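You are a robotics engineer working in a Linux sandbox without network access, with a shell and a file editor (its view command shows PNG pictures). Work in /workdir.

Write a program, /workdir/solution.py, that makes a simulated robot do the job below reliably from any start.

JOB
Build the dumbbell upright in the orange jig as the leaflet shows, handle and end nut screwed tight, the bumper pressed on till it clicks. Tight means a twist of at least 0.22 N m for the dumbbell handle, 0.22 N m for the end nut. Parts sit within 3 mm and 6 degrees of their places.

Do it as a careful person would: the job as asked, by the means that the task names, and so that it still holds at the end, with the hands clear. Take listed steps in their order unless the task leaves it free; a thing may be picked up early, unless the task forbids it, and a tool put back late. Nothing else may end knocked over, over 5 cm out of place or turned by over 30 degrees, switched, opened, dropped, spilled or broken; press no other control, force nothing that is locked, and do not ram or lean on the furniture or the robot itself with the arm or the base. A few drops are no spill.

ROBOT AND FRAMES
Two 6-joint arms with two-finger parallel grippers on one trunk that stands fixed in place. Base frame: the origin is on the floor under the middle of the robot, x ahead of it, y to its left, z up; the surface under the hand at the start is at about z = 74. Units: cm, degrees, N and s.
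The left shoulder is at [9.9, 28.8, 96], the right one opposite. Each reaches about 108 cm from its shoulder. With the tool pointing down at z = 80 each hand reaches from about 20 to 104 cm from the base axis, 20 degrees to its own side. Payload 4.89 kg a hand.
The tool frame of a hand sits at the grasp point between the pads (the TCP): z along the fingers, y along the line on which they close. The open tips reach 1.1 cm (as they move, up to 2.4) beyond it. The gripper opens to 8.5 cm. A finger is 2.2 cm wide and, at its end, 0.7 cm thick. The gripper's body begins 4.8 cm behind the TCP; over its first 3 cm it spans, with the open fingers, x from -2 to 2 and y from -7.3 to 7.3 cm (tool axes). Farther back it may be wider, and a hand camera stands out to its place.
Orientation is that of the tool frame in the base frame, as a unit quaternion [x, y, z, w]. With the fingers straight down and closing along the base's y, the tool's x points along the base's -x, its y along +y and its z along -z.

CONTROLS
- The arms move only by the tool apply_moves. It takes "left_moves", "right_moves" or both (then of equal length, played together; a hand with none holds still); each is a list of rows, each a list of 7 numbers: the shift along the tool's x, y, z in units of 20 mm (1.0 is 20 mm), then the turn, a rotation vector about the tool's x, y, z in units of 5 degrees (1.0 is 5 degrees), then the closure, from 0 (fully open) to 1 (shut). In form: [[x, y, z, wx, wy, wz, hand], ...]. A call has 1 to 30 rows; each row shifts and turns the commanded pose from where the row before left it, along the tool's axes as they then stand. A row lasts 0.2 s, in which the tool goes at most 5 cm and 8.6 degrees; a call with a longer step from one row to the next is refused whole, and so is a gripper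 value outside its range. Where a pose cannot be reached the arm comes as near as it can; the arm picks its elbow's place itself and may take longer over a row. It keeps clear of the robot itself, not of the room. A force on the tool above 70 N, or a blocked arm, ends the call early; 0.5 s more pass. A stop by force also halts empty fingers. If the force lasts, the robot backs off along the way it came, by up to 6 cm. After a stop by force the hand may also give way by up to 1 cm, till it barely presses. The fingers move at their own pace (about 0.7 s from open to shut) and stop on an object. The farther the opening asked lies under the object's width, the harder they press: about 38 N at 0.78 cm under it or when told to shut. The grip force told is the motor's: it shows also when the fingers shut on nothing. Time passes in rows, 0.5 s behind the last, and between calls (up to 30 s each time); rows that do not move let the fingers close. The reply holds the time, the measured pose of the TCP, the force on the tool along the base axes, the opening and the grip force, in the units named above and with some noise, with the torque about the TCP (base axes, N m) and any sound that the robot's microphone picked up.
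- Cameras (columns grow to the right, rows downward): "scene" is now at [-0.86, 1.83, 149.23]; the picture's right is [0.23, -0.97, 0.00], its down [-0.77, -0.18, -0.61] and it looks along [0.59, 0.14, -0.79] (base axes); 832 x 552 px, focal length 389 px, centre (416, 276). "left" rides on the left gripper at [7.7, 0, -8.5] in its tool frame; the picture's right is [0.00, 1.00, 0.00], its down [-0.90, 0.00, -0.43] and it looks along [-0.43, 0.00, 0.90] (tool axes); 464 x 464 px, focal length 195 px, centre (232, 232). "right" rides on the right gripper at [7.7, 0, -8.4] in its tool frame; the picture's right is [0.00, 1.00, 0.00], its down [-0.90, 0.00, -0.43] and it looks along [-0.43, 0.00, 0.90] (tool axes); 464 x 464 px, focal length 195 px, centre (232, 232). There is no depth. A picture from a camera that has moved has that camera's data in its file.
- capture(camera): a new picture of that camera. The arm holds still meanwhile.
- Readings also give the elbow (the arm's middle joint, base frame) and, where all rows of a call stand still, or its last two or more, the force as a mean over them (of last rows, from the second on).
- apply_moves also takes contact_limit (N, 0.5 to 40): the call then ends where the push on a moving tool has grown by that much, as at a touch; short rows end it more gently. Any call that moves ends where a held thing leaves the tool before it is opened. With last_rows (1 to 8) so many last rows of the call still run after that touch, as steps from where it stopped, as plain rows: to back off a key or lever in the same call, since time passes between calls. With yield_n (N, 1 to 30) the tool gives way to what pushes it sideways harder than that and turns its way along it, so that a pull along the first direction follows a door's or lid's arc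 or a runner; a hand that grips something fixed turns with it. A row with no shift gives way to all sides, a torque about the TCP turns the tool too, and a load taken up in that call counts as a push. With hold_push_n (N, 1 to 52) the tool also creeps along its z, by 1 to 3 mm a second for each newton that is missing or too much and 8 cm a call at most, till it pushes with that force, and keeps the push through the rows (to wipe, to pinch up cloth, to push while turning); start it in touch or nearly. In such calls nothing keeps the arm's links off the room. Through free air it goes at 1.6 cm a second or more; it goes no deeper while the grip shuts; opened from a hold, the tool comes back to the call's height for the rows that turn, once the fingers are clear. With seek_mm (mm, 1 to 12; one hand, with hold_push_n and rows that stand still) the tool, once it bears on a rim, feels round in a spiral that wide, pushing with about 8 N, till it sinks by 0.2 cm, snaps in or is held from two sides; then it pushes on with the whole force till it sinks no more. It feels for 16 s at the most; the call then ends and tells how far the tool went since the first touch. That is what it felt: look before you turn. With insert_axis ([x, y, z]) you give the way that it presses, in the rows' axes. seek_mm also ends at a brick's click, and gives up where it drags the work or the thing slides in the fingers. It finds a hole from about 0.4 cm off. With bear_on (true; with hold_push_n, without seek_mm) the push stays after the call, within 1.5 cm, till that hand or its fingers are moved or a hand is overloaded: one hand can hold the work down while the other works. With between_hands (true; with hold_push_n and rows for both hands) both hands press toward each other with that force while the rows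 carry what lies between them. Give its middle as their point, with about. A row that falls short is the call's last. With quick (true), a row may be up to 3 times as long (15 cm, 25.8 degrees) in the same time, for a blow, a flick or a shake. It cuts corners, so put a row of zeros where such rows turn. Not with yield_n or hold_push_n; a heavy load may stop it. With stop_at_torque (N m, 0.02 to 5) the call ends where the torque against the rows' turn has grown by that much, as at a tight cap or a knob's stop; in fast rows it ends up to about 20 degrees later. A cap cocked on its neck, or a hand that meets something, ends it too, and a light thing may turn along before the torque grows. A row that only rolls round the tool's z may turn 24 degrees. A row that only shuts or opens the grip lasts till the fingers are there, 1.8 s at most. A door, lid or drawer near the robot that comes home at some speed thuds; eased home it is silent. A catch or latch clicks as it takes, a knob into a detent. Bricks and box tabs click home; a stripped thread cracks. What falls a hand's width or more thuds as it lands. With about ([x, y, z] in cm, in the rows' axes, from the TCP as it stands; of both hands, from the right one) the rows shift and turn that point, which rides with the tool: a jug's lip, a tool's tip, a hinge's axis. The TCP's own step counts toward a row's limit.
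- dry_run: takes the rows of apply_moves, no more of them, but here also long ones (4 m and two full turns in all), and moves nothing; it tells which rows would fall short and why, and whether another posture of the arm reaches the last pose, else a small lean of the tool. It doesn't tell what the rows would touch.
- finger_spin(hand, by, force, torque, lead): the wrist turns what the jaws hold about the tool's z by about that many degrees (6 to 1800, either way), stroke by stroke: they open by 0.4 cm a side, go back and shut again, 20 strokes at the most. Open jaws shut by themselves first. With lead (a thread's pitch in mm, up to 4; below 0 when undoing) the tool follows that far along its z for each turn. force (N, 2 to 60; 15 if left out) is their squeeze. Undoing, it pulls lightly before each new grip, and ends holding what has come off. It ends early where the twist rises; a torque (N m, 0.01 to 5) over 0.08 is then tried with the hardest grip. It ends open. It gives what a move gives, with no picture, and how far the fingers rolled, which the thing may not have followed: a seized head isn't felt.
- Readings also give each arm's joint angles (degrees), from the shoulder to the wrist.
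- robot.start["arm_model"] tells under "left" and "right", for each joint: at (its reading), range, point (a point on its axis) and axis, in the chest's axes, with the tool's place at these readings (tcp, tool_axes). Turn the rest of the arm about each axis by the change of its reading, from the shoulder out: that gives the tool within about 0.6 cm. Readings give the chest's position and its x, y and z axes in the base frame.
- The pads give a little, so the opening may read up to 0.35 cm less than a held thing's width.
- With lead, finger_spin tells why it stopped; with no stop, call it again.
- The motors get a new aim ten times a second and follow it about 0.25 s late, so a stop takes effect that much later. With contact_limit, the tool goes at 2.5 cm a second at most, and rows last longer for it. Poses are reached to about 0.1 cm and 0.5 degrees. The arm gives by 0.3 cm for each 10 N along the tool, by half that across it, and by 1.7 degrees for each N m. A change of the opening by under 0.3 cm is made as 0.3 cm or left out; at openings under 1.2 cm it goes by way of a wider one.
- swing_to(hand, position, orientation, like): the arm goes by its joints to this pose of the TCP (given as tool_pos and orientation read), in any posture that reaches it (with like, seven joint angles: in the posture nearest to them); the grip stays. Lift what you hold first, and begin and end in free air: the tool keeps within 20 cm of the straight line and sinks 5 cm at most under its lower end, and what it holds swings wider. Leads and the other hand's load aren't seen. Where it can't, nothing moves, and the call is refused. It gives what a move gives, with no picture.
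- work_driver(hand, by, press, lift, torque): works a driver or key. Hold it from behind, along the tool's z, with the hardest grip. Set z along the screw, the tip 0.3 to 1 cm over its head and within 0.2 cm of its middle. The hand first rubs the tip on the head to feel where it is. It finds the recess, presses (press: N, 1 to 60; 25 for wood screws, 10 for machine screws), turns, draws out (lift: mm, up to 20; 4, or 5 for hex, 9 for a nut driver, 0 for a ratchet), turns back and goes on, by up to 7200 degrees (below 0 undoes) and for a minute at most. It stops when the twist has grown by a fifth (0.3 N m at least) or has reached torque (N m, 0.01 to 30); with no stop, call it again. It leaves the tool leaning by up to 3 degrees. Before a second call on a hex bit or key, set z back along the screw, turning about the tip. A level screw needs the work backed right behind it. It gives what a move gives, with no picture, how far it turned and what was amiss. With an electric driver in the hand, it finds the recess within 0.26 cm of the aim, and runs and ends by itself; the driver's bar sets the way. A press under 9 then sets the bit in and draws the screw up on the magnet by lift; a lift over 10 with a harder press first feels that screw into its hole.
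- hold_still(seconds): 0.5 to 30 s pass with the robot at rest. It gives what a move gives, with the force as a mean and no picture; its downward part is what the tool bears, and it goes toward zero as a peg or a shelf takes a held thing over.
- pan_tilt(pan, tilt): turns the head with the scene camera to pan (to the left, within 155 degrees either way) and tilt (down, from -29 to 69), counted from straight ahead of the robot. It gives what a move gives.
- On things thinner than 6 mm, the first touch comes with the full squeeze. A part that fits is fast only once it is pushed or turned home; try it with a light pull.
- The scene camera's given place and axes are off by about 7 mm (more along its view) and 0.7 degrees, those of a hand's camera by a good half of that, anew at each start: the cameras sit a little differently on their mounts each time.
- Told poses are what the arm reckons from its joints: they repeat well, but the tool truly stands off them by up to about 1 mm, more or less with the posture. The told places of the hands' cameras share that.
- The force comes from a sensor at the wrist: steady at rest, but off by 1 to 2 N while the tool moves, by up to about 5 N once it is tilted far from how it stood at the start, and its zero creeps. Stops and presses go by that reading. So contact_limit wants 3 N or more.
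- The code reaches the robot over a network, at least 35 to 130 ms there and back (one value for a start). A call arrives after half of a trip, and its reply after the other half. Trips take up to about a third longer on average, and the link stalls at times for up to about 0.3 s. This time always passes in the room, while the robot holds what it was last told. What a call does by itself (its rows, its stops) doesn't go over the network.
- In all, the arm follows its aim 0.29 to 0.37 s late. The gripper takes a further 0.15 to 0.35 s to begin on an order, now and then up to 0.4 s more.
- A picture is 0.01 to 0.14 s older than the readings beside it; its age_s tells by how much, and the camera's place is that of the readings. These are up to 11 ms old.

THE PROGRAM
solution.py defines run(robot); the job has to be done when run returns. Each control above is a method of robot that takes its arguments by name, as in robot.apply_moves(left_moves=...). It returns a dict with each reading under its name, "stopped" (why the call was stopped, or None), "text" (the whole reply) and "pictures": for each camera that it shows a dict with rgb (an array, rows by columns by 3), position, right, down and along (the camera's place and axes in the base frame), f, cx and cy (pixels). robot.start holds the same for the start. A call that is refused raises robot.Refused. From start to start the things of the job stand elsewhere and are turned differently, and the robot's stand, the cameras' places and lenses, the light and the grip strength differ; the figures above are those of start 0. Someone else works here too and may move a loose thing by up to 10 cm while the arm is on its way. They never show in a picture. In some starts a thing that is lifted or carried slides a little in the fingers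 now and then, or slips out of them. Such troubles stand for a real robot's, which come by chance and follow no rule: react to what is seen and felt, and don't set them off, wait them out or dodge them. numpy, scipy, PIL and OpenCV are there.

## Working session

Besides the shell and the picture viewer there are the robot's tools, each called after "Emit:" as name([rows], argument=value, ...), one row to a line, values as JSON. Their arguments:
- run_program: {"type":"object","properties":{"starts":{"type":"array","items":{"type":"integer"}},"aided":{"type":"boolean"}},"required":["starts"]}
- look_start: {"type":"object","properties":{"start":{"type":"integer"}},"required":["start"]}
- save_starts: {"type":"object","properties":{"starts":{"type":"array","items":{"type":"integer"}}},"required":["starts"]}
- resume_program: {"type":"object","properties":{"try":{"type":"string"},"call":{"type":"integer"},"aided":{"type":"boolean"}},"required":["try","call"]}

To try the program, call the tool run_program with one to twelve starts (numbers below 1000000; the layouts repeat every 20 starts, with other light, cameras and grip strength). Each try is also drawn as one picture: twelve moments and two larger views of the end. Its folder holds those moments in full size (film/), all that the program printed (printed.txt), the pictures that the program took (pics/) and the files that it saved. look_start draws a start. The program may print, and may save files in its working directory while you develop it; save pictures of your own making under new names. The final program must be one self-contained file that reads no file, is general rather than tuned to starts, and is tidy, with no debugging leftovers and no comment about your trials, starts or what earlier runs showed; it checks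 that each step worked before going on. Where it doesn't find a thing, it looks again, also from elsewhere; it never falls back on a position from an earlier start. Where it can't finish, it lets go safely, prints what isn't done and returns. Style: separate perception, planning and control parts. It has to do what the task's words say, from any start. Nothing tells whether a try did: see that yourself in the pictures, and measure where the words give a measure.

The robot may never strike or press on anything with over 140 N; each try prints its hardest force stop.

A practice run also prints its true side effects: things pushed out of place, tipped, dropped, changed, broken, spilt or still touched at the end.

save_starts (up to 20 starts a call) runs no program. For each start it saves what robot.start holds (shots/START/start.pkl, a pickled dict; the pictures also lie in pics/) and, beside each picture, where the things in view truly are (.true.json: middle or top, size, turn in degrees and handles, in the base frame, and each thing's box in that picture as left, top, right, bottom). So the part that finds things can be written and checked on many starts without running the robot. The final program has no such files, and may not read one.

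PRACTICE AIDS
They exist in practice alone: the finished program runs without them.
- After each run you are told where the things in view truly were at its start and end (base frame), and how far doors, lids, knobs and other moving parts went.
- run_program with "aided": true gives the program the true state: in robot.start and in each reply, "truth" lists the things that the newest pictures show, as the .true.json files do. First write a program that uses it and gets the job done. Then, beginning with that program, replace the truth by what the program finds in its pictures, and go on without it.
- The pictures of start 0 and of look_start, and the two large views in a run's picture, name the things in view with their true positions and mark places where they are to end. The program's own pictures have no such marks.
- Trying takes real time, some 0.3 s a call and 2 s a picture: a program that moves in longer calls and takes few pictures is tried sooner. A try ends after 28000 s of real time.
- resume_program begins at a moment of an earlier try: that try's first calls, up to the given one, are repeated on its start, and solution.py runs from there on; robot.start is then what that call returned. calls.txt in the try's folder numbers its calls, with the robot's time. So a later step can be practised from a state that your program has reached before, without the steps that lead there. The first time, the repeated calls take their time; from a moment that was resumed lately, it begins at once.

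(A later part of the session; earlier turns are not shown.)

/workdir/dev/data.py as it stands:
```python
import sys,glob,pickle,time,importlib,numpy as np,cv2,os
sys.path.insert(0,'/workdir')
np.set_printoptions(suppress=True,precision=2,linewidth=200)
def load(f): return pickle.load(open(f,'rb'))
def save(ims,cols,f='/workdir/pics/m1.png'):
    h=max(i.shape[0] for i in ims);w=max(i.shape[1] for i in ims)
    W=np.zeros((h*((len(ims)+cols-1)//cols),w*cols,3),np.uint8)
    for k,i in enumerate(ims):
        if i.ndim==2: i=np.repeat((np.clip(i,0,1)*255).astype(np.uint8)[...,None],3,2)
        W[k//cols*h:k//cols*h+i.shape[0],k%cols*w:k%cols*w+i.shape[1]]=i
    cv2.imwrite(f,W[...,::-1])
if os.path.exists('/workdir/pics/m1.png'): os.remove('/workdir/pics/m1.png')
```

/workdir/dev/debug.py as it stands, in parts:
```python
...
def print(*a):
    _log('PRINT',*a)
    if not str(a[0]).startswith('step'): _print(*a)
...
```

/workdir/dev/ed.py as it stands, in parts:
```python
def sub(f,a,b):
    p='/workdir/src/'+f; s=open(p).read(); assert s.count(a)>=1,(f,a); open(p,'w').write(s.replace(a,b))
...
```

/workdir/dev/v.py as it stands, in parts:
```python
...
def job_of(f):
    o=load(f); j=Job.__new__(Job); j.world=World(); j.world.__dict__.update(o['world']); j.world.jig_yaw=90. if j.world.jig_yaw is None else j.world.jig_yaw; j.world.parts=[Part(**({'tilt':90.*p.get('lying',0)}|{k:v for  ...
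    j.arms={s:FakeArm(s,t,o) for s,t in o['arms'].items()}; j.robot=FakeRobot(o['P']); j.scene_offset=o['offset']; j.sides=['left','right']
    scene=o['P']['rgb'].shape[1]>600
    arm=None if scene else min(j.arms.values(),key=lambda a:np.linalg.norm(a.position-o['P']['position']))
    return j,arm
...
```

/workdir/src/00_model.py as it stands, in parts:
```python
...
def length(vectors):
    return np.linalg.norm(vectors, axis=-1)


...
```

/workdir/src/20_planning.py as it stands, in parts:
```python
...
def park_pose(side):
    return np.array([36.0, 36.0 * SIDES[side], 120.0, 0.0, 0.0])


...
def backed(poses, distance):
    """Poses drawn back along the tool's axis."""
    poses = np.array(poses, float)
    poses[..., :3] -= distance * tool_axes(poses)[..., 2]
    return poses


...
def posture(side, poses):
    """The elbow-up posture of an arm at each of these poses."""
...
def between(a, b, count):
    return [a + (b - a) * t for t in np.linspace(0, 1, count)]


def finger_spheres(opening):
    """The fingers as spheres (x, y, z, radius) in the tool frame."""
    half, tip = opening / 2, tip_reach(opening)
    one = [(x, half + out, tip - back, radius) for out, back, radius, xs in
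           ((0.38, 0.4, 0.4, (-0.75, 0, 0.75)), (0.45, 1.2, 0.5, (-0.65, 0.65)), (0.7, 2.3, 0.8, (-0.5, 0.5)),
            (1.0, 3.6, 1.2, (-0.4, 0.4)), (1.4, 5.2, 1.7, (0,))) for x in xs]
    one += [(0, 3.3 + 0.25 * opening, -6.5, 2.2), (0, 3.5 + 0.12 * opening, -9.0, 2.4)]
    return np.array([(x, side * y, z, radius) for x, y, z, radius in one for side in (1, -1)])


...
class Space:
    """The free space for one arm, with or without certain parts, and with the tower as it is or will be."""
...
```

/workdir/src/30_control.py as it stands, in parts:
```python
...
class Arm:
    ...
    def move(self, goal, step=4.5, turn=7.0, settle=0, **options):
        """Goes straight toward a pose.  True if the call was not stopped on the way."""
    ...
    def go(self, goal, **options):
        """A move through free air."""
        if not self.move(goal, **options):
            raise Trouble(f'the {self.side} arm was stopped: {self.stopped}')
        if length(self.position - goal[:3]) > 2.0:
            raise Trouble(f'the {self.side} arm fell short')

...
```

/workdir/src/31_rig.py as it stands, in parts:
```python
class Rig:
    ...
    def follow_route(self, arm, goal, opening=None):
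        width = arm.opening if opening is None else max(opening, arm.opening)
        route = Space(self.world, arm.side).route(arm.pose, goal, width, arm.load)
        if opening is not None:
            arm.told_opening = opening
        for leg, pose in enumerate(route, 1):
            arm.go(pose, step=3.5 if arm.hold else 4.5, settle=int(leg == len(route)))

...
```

```bash
cd /workdir; cat src/40_job.py
```

```text
# ======================================================================================
# The job
# ======================================================================================

TIGHT, TIGHT_ENOUGH = 0.42, 0.30    # N m: what is aimed at, and what will do where the fingers slip first
STIFF = 0.1                         # N m: the rise of the twist at which quick turning ends
ROLL_RANGE = 150.0
THREAD_ENTRY = {'handle': 0.53, 'nut': 1.05}    # how far above its seat a thread begins to take
NUDGES = ((0, 0), (0.15, 0), (-0.15, 0), (0, 0.15), (0, -0.15), (0.3, 0), (-0.3, 0), (0, 0))
MOST_TROUBLES, MOST_ACTIONS = 14, 60            # for any one of the leaflet's steps


class Job(Handler):
    """The leaflet's steps."""

    def __init__(self, robot):
        super().__init__(robot)
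        self.fitter, self.spot = None, None     # the arm that set the last part on, and its pose then
        self.astray = None                      # a part gone astray that has not been looked for yet
        self.doubted = set()                    # the steps whose parts have been examined on the stack

    def check_stack(self, arm, yaw):
        """Looks down on the stack and returns its axis.  If the last part doesn't show, its step is opened again."""
        world, last = self.world, self.world.built - 1
        self.travel(arm, stack_look(world, world.built, yaw), FULL_OPENING)
        axis = measure_stack(self.hand_view(arm, table_only=False), world, last)
        self.log('stack', None if axis is None else axis - world.jig)
        if axis is None and LEAFLET_ORDER[last] not in THREAD_ENTRY and last not in self.doubted:
            self.doubted.add(last)
            world.built = last
            raise Astray(LEAFLET_ORDER[last], world.jig, 'does not show on top of the stack')
        return world.jig if axis is None else axis

    def fit(self, grasp, step):
        """Takes a part and sets it on the stack."""
        world, part, arm = self.world, grasp.part, self.arms[grasp.side]

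        def seat_yaw(grasp):
            over = station(world, arm.side, step, station_yaws(world, grasp))
            if over is None:
                raise Trouble('the jig is out of reach')
            return over[3]
        yaw = seat_yaw(grasp)
        axis = self.check_stack(arm, yaw) if step else world.jig
        self.take(grasp, lambda: direct_grasp(world, part, step, [arm.side]))
        seat = seat_pose(arm.hold, step, axis, yaw if step else seat_yaw(arm.hold))
        self.fitter, self.spot = arm, seat
        self.bring(arm, seat, step)
        self.spot, world.set_on = np.array([*arm.position, *seat[3:]]), True
        arm.release(max(grip_width(part) + 1.5, 5.3))

    def bring(self, arm, seat, step):
        """Lowers the held part onto its stud, or into the jig; where it meets the rim, it tries beside."""
        kind, rim = LEAFLET_ORDER[step], stud_tip(step) - seat_height(step)
        over = rim + slide_room(kind) + HOVER
        self.travel(arm, raised(seat, over))
        for nudge in NUDGES:
            pose = seat + np.array([*(tool_axes(seat)[:2, :2] @ nudge), 0, 0, 0])
            arm.go_exactly(raised(pose, over))
            arm.heard = ''
            if not arm.touch(raised(pose, -0.6)):
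                raise Trouble(f'there is nothing under the {kind} part')
            height = arm.position[2] - seat[2]
            self.log('touch', kind, nudge, height, rim, arm.force, arm.torque)
            if height > stud_tip(step) - seat_height(step) + SLIDE + 0.3:
                raise Trouble(f'the {kind} part has slid far in the fingers')
            if kind in THREAD_ENTRY:
                entered = self.start_thread(arm, kind)
            elif kind == 'bumper':
                entered = self.start_bumper(arm)
            elif kind == 'head' and height > rim - 0.6:
                entered = arm.push(10.0, rows=5, seek_mm=4) - seat[2] < min(max(rim, height) - 0.6, SLIDE)
                self.log('seek', arm.position - seat[:3], arm.force)
            else:
                for limit in (8.0, 12.0):
                    if 0.3 < arm.position[2] - seat[2] < rim - 0.3:
                        arm.touch(raised(pose, -0.6), limit)
                        self.log('again', arm.position[2] - seat[2], arm.force)
                entered = arm.position[2] - seat[2] < min(rim - 0.6, SLIDE + 0.2)
            if entered:
                return
            rim = max(rim, height)
            over = rim + 0.8
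            arm.go(arm.at_height(seat[2] + over), step=1.0)
        raise Trouble(f'the {kind} part does not go on')

    def holds_fast(self, arm, pull):
        """Whether the gripped part stays where it is under a pull that grows by this much."""
        pose = arm.pose.copy()
        fast = not arm.move(raised(pose, 0.8), step=0.1, contact_limit=pull) or arm.position[2] < pose[2] + 0.3
        self.log('pull', fast, arm.position[2] - pose[2], arm.force)
        if fast:
            arm.play([arm.row(shift=(0, 0, np.clip(-GIVE * arm.force[2], 0, 0.3)))])
        return fast

    # ---- threads ----

    def stroke(self, arm, free):
        """Turns the gripped part on as far as the wrist goes.  True if the twist over `free` rose on the way."""
        for end in (0.0, -ROLL_RANGE):
            before = arm.roll_angle
            if before > end + 5:
                stopped = not arm.roll(before - end, 7.0, hold_push_n=4.0, stop_at_torque=STIFF)
                arm.take_pose_as_told()
                self.world.slack = max(self.world.slack - (before - arm.roll_angle) * THREAD_PITCH / 360, 0.0)
                self.world.nut_yaw = arm.pose[3] + 30
                self.log('stroke', before - arm.roll_angle, stopped, self.world.slack, arm.position[2], arm.force, arm.torque[2] - free, arm.opening)
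                if stopped or arm.torque[2] - free > 1.5 * STIFF:
                    return True
        return False

    def start_thread(self, arm, kind):
        """Gives the held part a first turn.  True if its thread has taken."""
        self.world.slack = THREAD_ENTRY[kind]
        self.stroke(arm, arm.torque[2])
        return self.holds_fast(arm, 9.0)

    def reach_round(self, arm, pose, opening):
        """Brings the open fingers round the top of the stack.  They turn back with the palm clear of the stud."""
        if length(arm.pose[:2] - pose[:2]) > 1.0 or arm.pose[2] > pose[2] + 3.0:
            self.travel(arm, raised(pose, 8.0), opening)
        elif abs(pose[3] - arm.pose[3]) > 5:
            arm.go(arm.at_height(max(arm.pose[2], pose[2] + 0.8)))
            arm.roll(arm.pose[3] - pose[3], 20.0)
        arm.go_exactly(pose)

    def tighten(self, arm, free):
        """Turns on by small steps.  True once the twist over `free` is that of a tight thread."""
        twists = []
        while len(twists) < 16 and arm.roll_angle > -ROLL_RANGE - 8:
            arm.roll(float(np.clip((TIGHT + 0.05 - (twists or [0.2])[-1]) * 20, 2, 6)), 2.0)
            twists.append(arm.torque[2] - free)
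            self.world.nut_yaw = arm.pose[3] + 30
            slipping = len(twists) > 4 and twists[-1] < twists[-4] + 0.02
            if twists[-1] > TIGHT or (slipping and min(twists[-4:]) > TIGHT_ENOUGH):
                self.log('twists', np.array(twists))
                return True
        self.log('twists', np.array(twists))
        return False

    def screw(self, arm, step):
        """Screws the handle by its collar, or the nut by its flats, stroke by stroke till it is tight."""
        world, kind = self.world, LEAFLET_ORDER[step]
        width, tips = (2 * COLLAR.radius, COLLAR.start + 0.3) if kind == 'handle' else (HEX_FLATS, 0.3)
        top_yaw = heading_at(arm.side, self.spot[:2]) + ROLL_RANGE + 10
        for _ in range(12):
            yaw = top_yaw - ((top_yaw - world.nut_yaw - 30) % 60 if kind == 'nut' else 10)
            height = seat_height(step) + world.slack + tips + tip_reach(width)
            self.reach_round(arm, np.array([*self.spot[:2], height, yaw, 0.0]), width + 1.5)
            free = arm.torque[2]
            gripped = arm.grip(width)
            tight = gripped and self.stroke(arm, free) and self.tighten(arm, free)
            arm.release(width + 1.5)
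            if not gripped:
                raise Trouble(f'the fingers did not close on the {kind}')
            if tight:
                return
        raise Trouble(f'the {kind} does not get tight')

    # ---- the bumper ----

    def start_bumper(self, arm):
        """Pushes the held bumper onto the boss as far as its soft grip allows."""
        if not has_clicked(arm.heard):
            arm.push(20.0)
        return True

    def press(self, arm, step):
        """Presses on the bumper with the shut fingers till it clicks."""
        if has_clicked(arm.heard):
            return
        world, top = self.world, np.array([*self.spot[:2], seat_height(step + 1) + tip_reach(0), self.spot[3], 0.0])
        self.rise_clear(arm)
        arm.set_opening(0.0)
        self.travel(arm, raised(top, 2.0))
        if arm.touch(raised(top, -0.7)) and arm.position[2] > top[2] - 0.3:
            self.log('top', arm.position[2] - top[2])
            for force in (20.0, 35.0, 50.0):
                height = arm.push(force) - top[2]
                self.log('press', force, height, arm.force, arm.heard)
                if has_clicked(arm.heard):
                    return
            if height < 0.05:
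                return
        world.set_on, world.upset = False, True
        world.parts.append(Part('bumper', world.jig, rise=seat_height(step) - TABLE, doubtful=True))
        raise Trouble('the bumper does not click on')

    # ---- going through the leaflet ----

    def rise_clear(self, arm):
        """Draws the fingers up clear of the stack."""
        top = max(cylinder[3] for cylinder in self.world.tower())
        arm.go(arm.at_height(max(arm.pose[2], top + tip_reach(0) + 1.5)), step=2.0)

    def fasten(self, step):
        """Finishes the step whose part has been set on."""
        world, arm = self.world, self.fitter
        if LEAFLET_ORDER[step] in THREAD_ENTRY:
            self.screw(arm, step)
        elif LEAFLET_ORDER[step] == 'bumper':
            self.press(arm, step)
        world.built, world.set_on, world.slack = step + 1, False, 0.0
        self.rise_clear(arm)
        if world.built == len(LEAFLET_ORDER):
            self.check_stack(arm, self.spot[3])

    def recover(self):
        """Finds the part that has gone astray.  It may have come down on its place."""
        world, kind, place = self.world, self.astray.kind, self.astray.place
        self.astray, step = None, world.built
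        if length(place - world.jig) < 8.0:
            self.examine(Part(kind, world.jig, rise=seat_height(step) - TABLE))
        for part in world.known(kind):
            if kind == LEAFLET_ORDER[step] and is_seated(part, world, step):
                world.parts.remove(part)
                world.set_on = True
        if len(world.known(kind)) < world.wanted(kind):
            self.search(kind, place)

    def advance(self):
        """Does the next thing toward the leaflet's next step."""
        world, sides = self.world, self.sides
        step, kind = world.built, LEAFLET_ORDER[world.built]
        if world.set_on:
            return self.fasten(step)
        if self.astray:
            return self.recover()
        for part in world.parts:
            if part.doubtful:
                return self.examine(part)
        for part in world.parts:
            if part.askew and (length(part.at - world.jig) < 10.0 or kind == 'handle') and not cover_of(world, part):
                return self.set_right(part, anywhere)
        if not world.known(kind):
            return self.search(kind, world.jig)
        if kind == 'handle' and self.stage_one():
            return
        part = choose_part(world, kind, sides)

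        def suits(moved):
            return direct_grasp(world, moved, step, sides, without=part)
        grasp = direct_grasp(world, part, step, sides)
        if grasp:
            self.fit(grasp, step)
        elif not part.stands:
            self.set_right(part, suits)
        elif not self.relay(part, suits):
            self.make_room(part)

    def free_hands(self):
        """Sets down what a hand holds, and draws each hand back from what it is close to."""
        for arm in self.arms.values():
            if arm.hold:
                if length(arm.pose[:2] - self.world.jig) < JIG_RADIUS:
                    self.lift(arm)
                self.set_down(arm)
            elif length(arm.pose[:3] - park_pose(arm.side)[:3]) > 3:
                arm.release(max(arm.told_opening, arm.opening + 1.0))
                if arm.pose[2] < TABLE + 9 or Space(self.world, arm.side).clearance(arm.pose, arm.opening)[0] < 1.2:
                    arm.go(backed(arm.pose, 7.0), step=2.0)

    def take_note(self, trouble):
        """Draws the conclusions from what went wrong."""
        world, kind = self.world, LEAFLET_ORDER[self.world.built]
        print(f'step {world.built + 1}: {trouble}')
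        if isinstance(trouble, Astray):
            self.astray, world.upset, world.refuted = trouble, True, []
        elif isinstance(trouble, Stuck):
            arm, part = self.arms[trouble.grasp.side], trouble.grasp.part
            if part.kind == kind and length(arm.pose[:2] - world.jig) < 0.5:
                self.fitter, self.spot, world.set_on = arm, arm.pose.copy(), True
                world.slack, world.nut_yaw = 0.8 * THREAD_ENTRY.get(kind, 0.0), arm.pose[3] + 30
            else:
                world.parts.append(part)

    def do_step(self, step):
        troubles, unsure = 0, len(self.world.parts) < len(LEAFLET_ORDER) - step
        for _ in range(MOST_ACTIONS):
            try:
                if unsure:
                    self.free_hands()
                    self.survey()
                    unsure = False
                self.advance()
            except Trouble as trouble:
                if self.world.built <= step:
                    self.take_note(trouble)
                troubles, unsure = troubles + trouble.weight, True
            if self.world.built > step:
                return
            if troubles >= MOST_TROUBLES:
                break
        raise Trouble(f'step {step + 1} could not be done')

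    def build(self):
        self.find_work_place()
        self.calibrate()
        while self.world.built < len(LEAFLET_ORDER):
            self.do_step(self.world.built)

    def withdraw(self):
        """Leaves the hands empty and clear of the work."""
        for action in (self.free_hands, *(lambda arm=arm: self.park(arm) for arm in self.arms.values())):
            try:
                action()
            except Trouble as trouble:
                print(f'on withdrawing: {trouble}')


def run(robot):
    job = Job(robot)
    try:
        job.build()
    except Exception as error:      # whatever it was, the hands still have to let go and withdraw
        print(f'stopped: {error!r}')
    if job.world.jig is not None:
        job.withdraw()
    left = LEAFLET_ORDER[job.world.built:]
    print('not done: ' + ', '.join(left) if left else 'the dumbbell is built')
```

```bash
cd /workdir; cat src/00_model.py; sed -n 118,175p runs/033_start100/calls.txt | cut -c1-260
```

```text
"""Builds the dumbbell of the leaflet upright in the orange jig.

Parts of this file: the model of the job, perception, planning, control, and the job itself.
Lengths are in cm, angles in degrees, all in the robot's base frame.  A pose of a hand is
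(x, y, z, yaw, pitch): fingers down, pitched about their closing line, then turned about the vertical.
"""
import functools
import itertools
from collections import namedtuple
from dataclasses import dataclass

import cv2
import numpy as np
from scipy.ndimage import gaussian_filter1d
from scipy.optimize import least_squares
from scipy.spatial.transform import Rotation

# ======================================================================================
# Model of the job
# ======================================================================================

TABLE = 74.0
UP = np.array([0.0, 0.0, 1.0])
FULL_OPENING = 8.5
SLIDE, LONG_SLIDE = 1.3, 5.0    # how far a flat part, and a long one, may slide in fingers that still hold it

# radius and height of a part's main body, how far up from its underside its middle is, and the width gripped
Shape = namedtuple('Shape', 'radius height middle width')
SHAPES = {
    'head': Shape(2.3, 1.7, 3.8, 1.16),
    'green': Shape(2.35, 1.0, 0.5, 4.7),
    'yellow': Shape(2.55, 1.12, 0.56, 5.1),
    'blue': Shape(2.75, 1.23, 0.62, 5.5),
    'red': Shape(2.95, 1.37, 0.68, 5.9),
    'handle': Shape(1.95, 17.45, 6.45, 2.8),
    'nut': Shape(2.3, 1.7, 0.85, 4.0),
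    'bumper': Shape(1.65, 1.2, 0.6, 3.3),
}
HEXAGONS = ('head', 'nut')
DISCS = ('green', 'yellow', 'blue', 'red')
LEAFLET_ORDER = ('head',) + DISCS + ('handle',) + DISCS[::-1] + ('nut', 'bumper')
HANDLE_STEP, NUT_STEP = LEAFLET_ORDER.index('handle'), LEAFLET_ORDER.index('nut')

JIG_RADIUS, JIG_HEIGHT, JIG_FLOOR, JIG_TAB = 4.56, 1.93, 0.63, 5.4
POCKET_FLATS, HEX_FLATS, HEX_FACE_FLATS = 4.19, 4.0, 3.82
STUD_RADIUS, TIP_RADIUS, HEAD_LENGTH = 0.58, 0.49, 7.6
NUT_LENGTH, BOSS_RADIUS, HUB_RADIUS = 2.4, 1.05, 1.25
THREAD_PITCH = 0.175
Section = namedtuple('Section', 'start end radius')
SOCKET, GRIP, NECK = Section(0.0, 1.9, 1.95), Section(2.75, 8.45, 1.42), Section(8.45, 10.6, 1.3)
COLLAR, TOP_STUD = Section(10.6, 11.65, 1.9), Section(11.65, 17.45, STUD_RADIUS)
HANDLE_MIDDLE = SHAPES['handle'].middle
LEAFLET_WIDTH, LEAFLET_HEIGHT, LEAFLET_LEAN, LEAFLET_DEPTH = 42.0, 26.4, 15.0, 19.3


class Trouble(Exception):
    """A step did not go as it should."""
    weight = 1          # toward giving that step up


class NotFound(Trouble):
    weight = 5


@dataclass(eq=False)
class Part:
    """A loose part.  Its axis leans by `tilt` toward `yaw`; if it doesn't lean, `yaw` is toward a flat."""
    kind: str
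    at: np.ndarray              # where its middle is
    yaw: float = 0.0
    tilt: float = 0.0
    rise: float = 0.0           # how far its lowest point is above the table
    score: float = 0.0
    doubtful: bool = False      # it may lie anyhow, and has to be looked at from several sides

    @property
    def axis(self):
        return leaning(self.yaw, self.tilt)

    @property
    def middle(self):
        return lifted(self.at, TABLE + self.rise + resting_height(self.kind, self.tilt))

    @property
    def stands(self):
        """Upright on the table."""
        return self.tilt == 0 and self.rise == 0

    @property
    def askew(self):
        """Not as parts are laid out: upright on the table, or the handle lying on it."""
        return self.rise > 0 or self.tilt not in ((0, 90) if self.kind == 'handle' else (0,))

    def point(self, along):
        """The point of its axis this far from its underside."""
        return self.middle + (along - SHAPES[self.kind].middle) * self.axis


def unit(angle):
    """The level unit vector(s) at this angle."""
    a = np.radians(angle)
    return np.stack([np.cos(a), np.sin(a)], -1)


def bearing(vector):
    return np.degrees(np.arctan2(vector[..., 1], vector[..., 0]))


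def wrap(angle, period=360.0):
    return (angle + period / 2) % period - period / 2


def length(vectors):
    return np.linalg.norm(vectors, axis=-1)


def lifted(xy, z):
    """Level points with a height added."""
    xy = np.asarray(xy, float)
    return np.concatenate([xy, np.broadcast_to(z, xy.shape[:-1])[..., None]], -1)


def leaning(yaw, tilt):
    """The unit vector(s) that lean from the vertical by `tilt` toward `yaw`."""
    cos, sin = np.moveaxis(unit(tilt), -1, 0)
    return lifted(unit(yaw) * sin[..., None], cos)


def sections(kind):
    """A part as cylinders along its axis, from its underside up."""
    if kind == 'handle':
        return [SOCKET, GRIP, NECK, COLLAR, TOP_STUD]
    body = Section(0.0, SHAPES[kind].height, SHAPES[kind].radius)
    tops = {'head': [Section(body.end, HEAD_LENGTH, STUD_RADIUS)], 'nut': [Section(body.end, NUT_LENGTH, BOSS_RADIUS)]}
    return [body] + tops.get(kind, [])


def resting_height(kind, tilt):
    """How high the middle of a part is above the ground that it touches at this tilt."""
    cos, sin = np.moveaxis(unit(tilt), -1, 0)
    widest = HEX_FLATS / 2 if kind in HEXAGONS else np.inf
    return np.max([min(section.radius, widest) * np.abs(sin) - (along - SHAPES[kind].middle) * cos
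                   for section in sections(kind) for along in section[:2]], 0)


def tip_reach(opening):
    """How far the finger tips stand beyond the TCP at this opening."""
    return 1.07 + 5.715 * (np.sqrt(1 - (opening / 11.43 - 0.093) ** 2) - 0.759)


def by_stud(part):
    """Whether a part is gripped by its stud."""
    return part.kind == 'head' or (part.kind == 'handle' and part.tilt < 20)


def grip_width(part):
    return 2 * STUD_RADIUS if by_stud(part) else SHAPES[part.kind].width


def slide_room(kind):
    return LONG_SLIDE if kind in ('head', 'handle') else SLIDE


def leaflet_corners(leaflet):
    """Foot line, top edge and back foot of a leaflet given as (x, y, angle) of its foot line's middle."""
    back, along = unit(leaflet[2]), unit(leaflet[2] + 90) * LEAFLET_WIDTH / 2
    profile = ((0, 0), (LEAFLET_LEAN, LEAFLET_HEIGHT), (LEAFLET_DEPTH, 0))
    return np.array([[*(leaflet[:2] + depth * back + side * along), TABLE + height]
                     for depth, height in profile for side in (1, -1)])


def outline(part):
    """A loose part as upright cylinders (x, y, radius, top)."""
    cos, sin = np.abs(unit(part.tilt))
    cylinders = []
    for start, end, radius in sections(part.kind):
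        count = 1 + int((end - start) * sin / 1.4)
        half = (end - start) / count / 2
        for x, y, z in (part.point(along) for along in np.linspace(start + half, end - half, count)):
            cylinders.append((x, y, radius, z + radius * sin + half * cos))
    return cylinders


def part_spheres(part):
    """A loose part as the centres and radii of spheres."""
    spheres, across = [], np.array([leaning(part.yaw, part.tilt + 90), lifted(unit(part.yaw + 90), 0.0)])
    for start, end, radius in sections(part.kind):
        ball = min(radius, (end - start) / 2)
        rim = (radius - ball) * unit(np.arange(0, 360, 30)) @ across if radius > ball else np.zeros((1, 3))
        for along in np.linspace(start + ball, end - ball, 1 + int((end - start) / ball - 1.5)):
            spheres += [(*centre, ball) for centre in part.point(along) + rim]
    return np.array(spheres)[:, :3], np.array(spheres)[:, 3]


def seat_height(step):
    """Where the underside of the leaflet's part number `step` belongs."""
    rise = {'handle': COLLAR.end}
    return TABLE + JIG_FLOOR + sum(rise.get(kind, SHAPES[kind].height) for kind in LEAFLET_ORDER[:step])


def stud_tip(step):
    """The height of the tip over which part number `step` goes."""
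    if step <= HANDLE_STEP:
        return seat_height(0) + HEAD_LENGTH if step else TABLE + JIG_HEIGHT
    if step <= NUT_STEP:
        return seat_height(HANDLE_STEP) + SHAPES['handle'].height
    return seat_height(NUT_STEP) + NUT_LENGTH


class World:
    """What is known of the work place."""

    def __init__(self):
        self.table = None       # the outline of its top, counter-clockwise
        self.leaflet = None     # (x, y, angle) of the middle of its foot line
        self.jig = None
        self.jig_yaw = None     # toward one of its tabs, which is also toward a flat of its pocket
        self.parts = []         # the loose parts on the table
        self.built = 0          # how many of the leaflet's parts are in place
        self.set_on = False     # the next part is on the others, but not yet fastened
        self.slack = 0.0        # how far that part still has to go down
        self.nut_yaw = 0.0      # toward a flat of the nut, once it is on
        self.upset = False      # something has fallen, so parts may lie anyhow
        self.refuted = []       # (kind, place) where a close look showed no such part

    def tower(self, built=None):
        """The jig and what stands in it as upright cylinders (x, y, radius, top)."""
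        built = self.built + self.set_on if built is None else built
        levels = [(JIG_RADIUS, TABLE + JIG_HEIGHT)]
        levels += [(SHAPES[kind].radius, seat_height(step + 1)) for step, kind in enumerate(LEAFLET_ORDER[:built])]
        if 0 < built < len(LEAFLET_ORDER):
            levels.append((STUD_RADIUS, stud_tip(built) + self.slack))
        tabs = [(*(self.jig + side * JIG_TAB * unit(self.jig_yaw)), 1.4, TABLE + 0.8) for side in (1, -1)]
        return [(*self.jig, radius, top) for radius, top in levels] + tabs

    def inside_table(self, xy):
        """How far level points lie inside the table's outline."""
        edge = np.roll(self.table, -1, 0) - self.table
        inward = np.stack([-edge[:, 1], edge[:, 0]], 1) / length(edge)[:, None]
        return ((np.asarray(xy)[..., None, :] - self.table) * inward).sum(-1).min(-1)

    def inside_walls(self, xy):
        """How far level points lie inside the table's far and side edges, where walls may be."""
        return self.inside_table(np.stack([np.maximum(xy[..., 0], self.table[:, 0].mean()), xy[..., 1]], -1))

    def known(self, kind):
        return [part for part in self.parts if part.kind == kind]

    def is_refuted(self, kind, xy):
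        return any(kind == other and length(xy - place) < 2.0 for other, place in self.refuted)

    def add(self, part):
        """Enters a part that was seen from close by, in place of what was less well known of it."""
        rivals = sorted(self.known(part.kind), key=lambda other: (length(other.at - part.at) > 3.0, not other.doubtful))
        if rivals and (len(rivals) >= self.wanted(part.kind) or length(rivals[0].at - part.at) < 3.0):
            self.parts.remove(rivals[0])
        self.parts.append(part)

    def wanted(self, kind):
        """How many parts of this kind are still to be fitted."""
        return LEAFLET_ORDER[self.built + self.set_on:].count(kind)


118 207.2 s apply_moves
119 210.2 s apply_moves
120 211.6 s apply_moves
121 212.9 s apply_moves
122 218.7 s apply_moves
123 223.1 s apply_moves
124 223.1 s capture
125 226.9 s apply_moves
126 229.9 s apply_moves
127 232.1 s apply_moves
128 233.5 s apply_moves
129 235.1 s apply_moves
130 236.7 s apply_moves
131 240.6 s apply_moves
132 240.7 s capture
133 246.2 s apply_moves
134 246.3 s capture
135 250.7 s apply_moves
136 250.8 s capture
137 254.4 s apply_moves
138 254.5 s capture
139 258.3 s apply_moves
140 258.4 s capture
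141 265.8 s apply_moves
142 269.4 s apply_moves
143 269.4 s capture
144 272.1 s apply_moves
145 273.4 s apply_moves
146 276.4 s apply_moves
147 278.5 s apply_moves
148 279.9 s apply_moves
149 282.1 s apply_moves
150 284.3 s apply_moves
151 287.6 s apply_moves
152 289.2 s apply_moves
153 290.8 s apply_moves
154 297.0 s apply_moves
155 301.2 s apply_moves
156 301.3 s capture
157 304.8 s apply_moves
158 306.2 s apply_moves
159 309.0 s apply_moves
160 311.1 s apply_moves
161 312.5 s apply_moves
162 314.3 s apply_moves
163 315.9 s apply_moves
164 317.2 s apply_moves
165 318.6 s apply_moves
166 320.0 s apply_moves
167 321.0 s apply_moves
168 322.3 s apply_moves
169 323.3 s apply_moves
170 324.7 s apply_moves
171 325.7 s apply_moves
172 326.9 s apply_moves
173 327.9 s apply_moves
174 328.8 s apply_moves
175 329.8 s apply_moves
```

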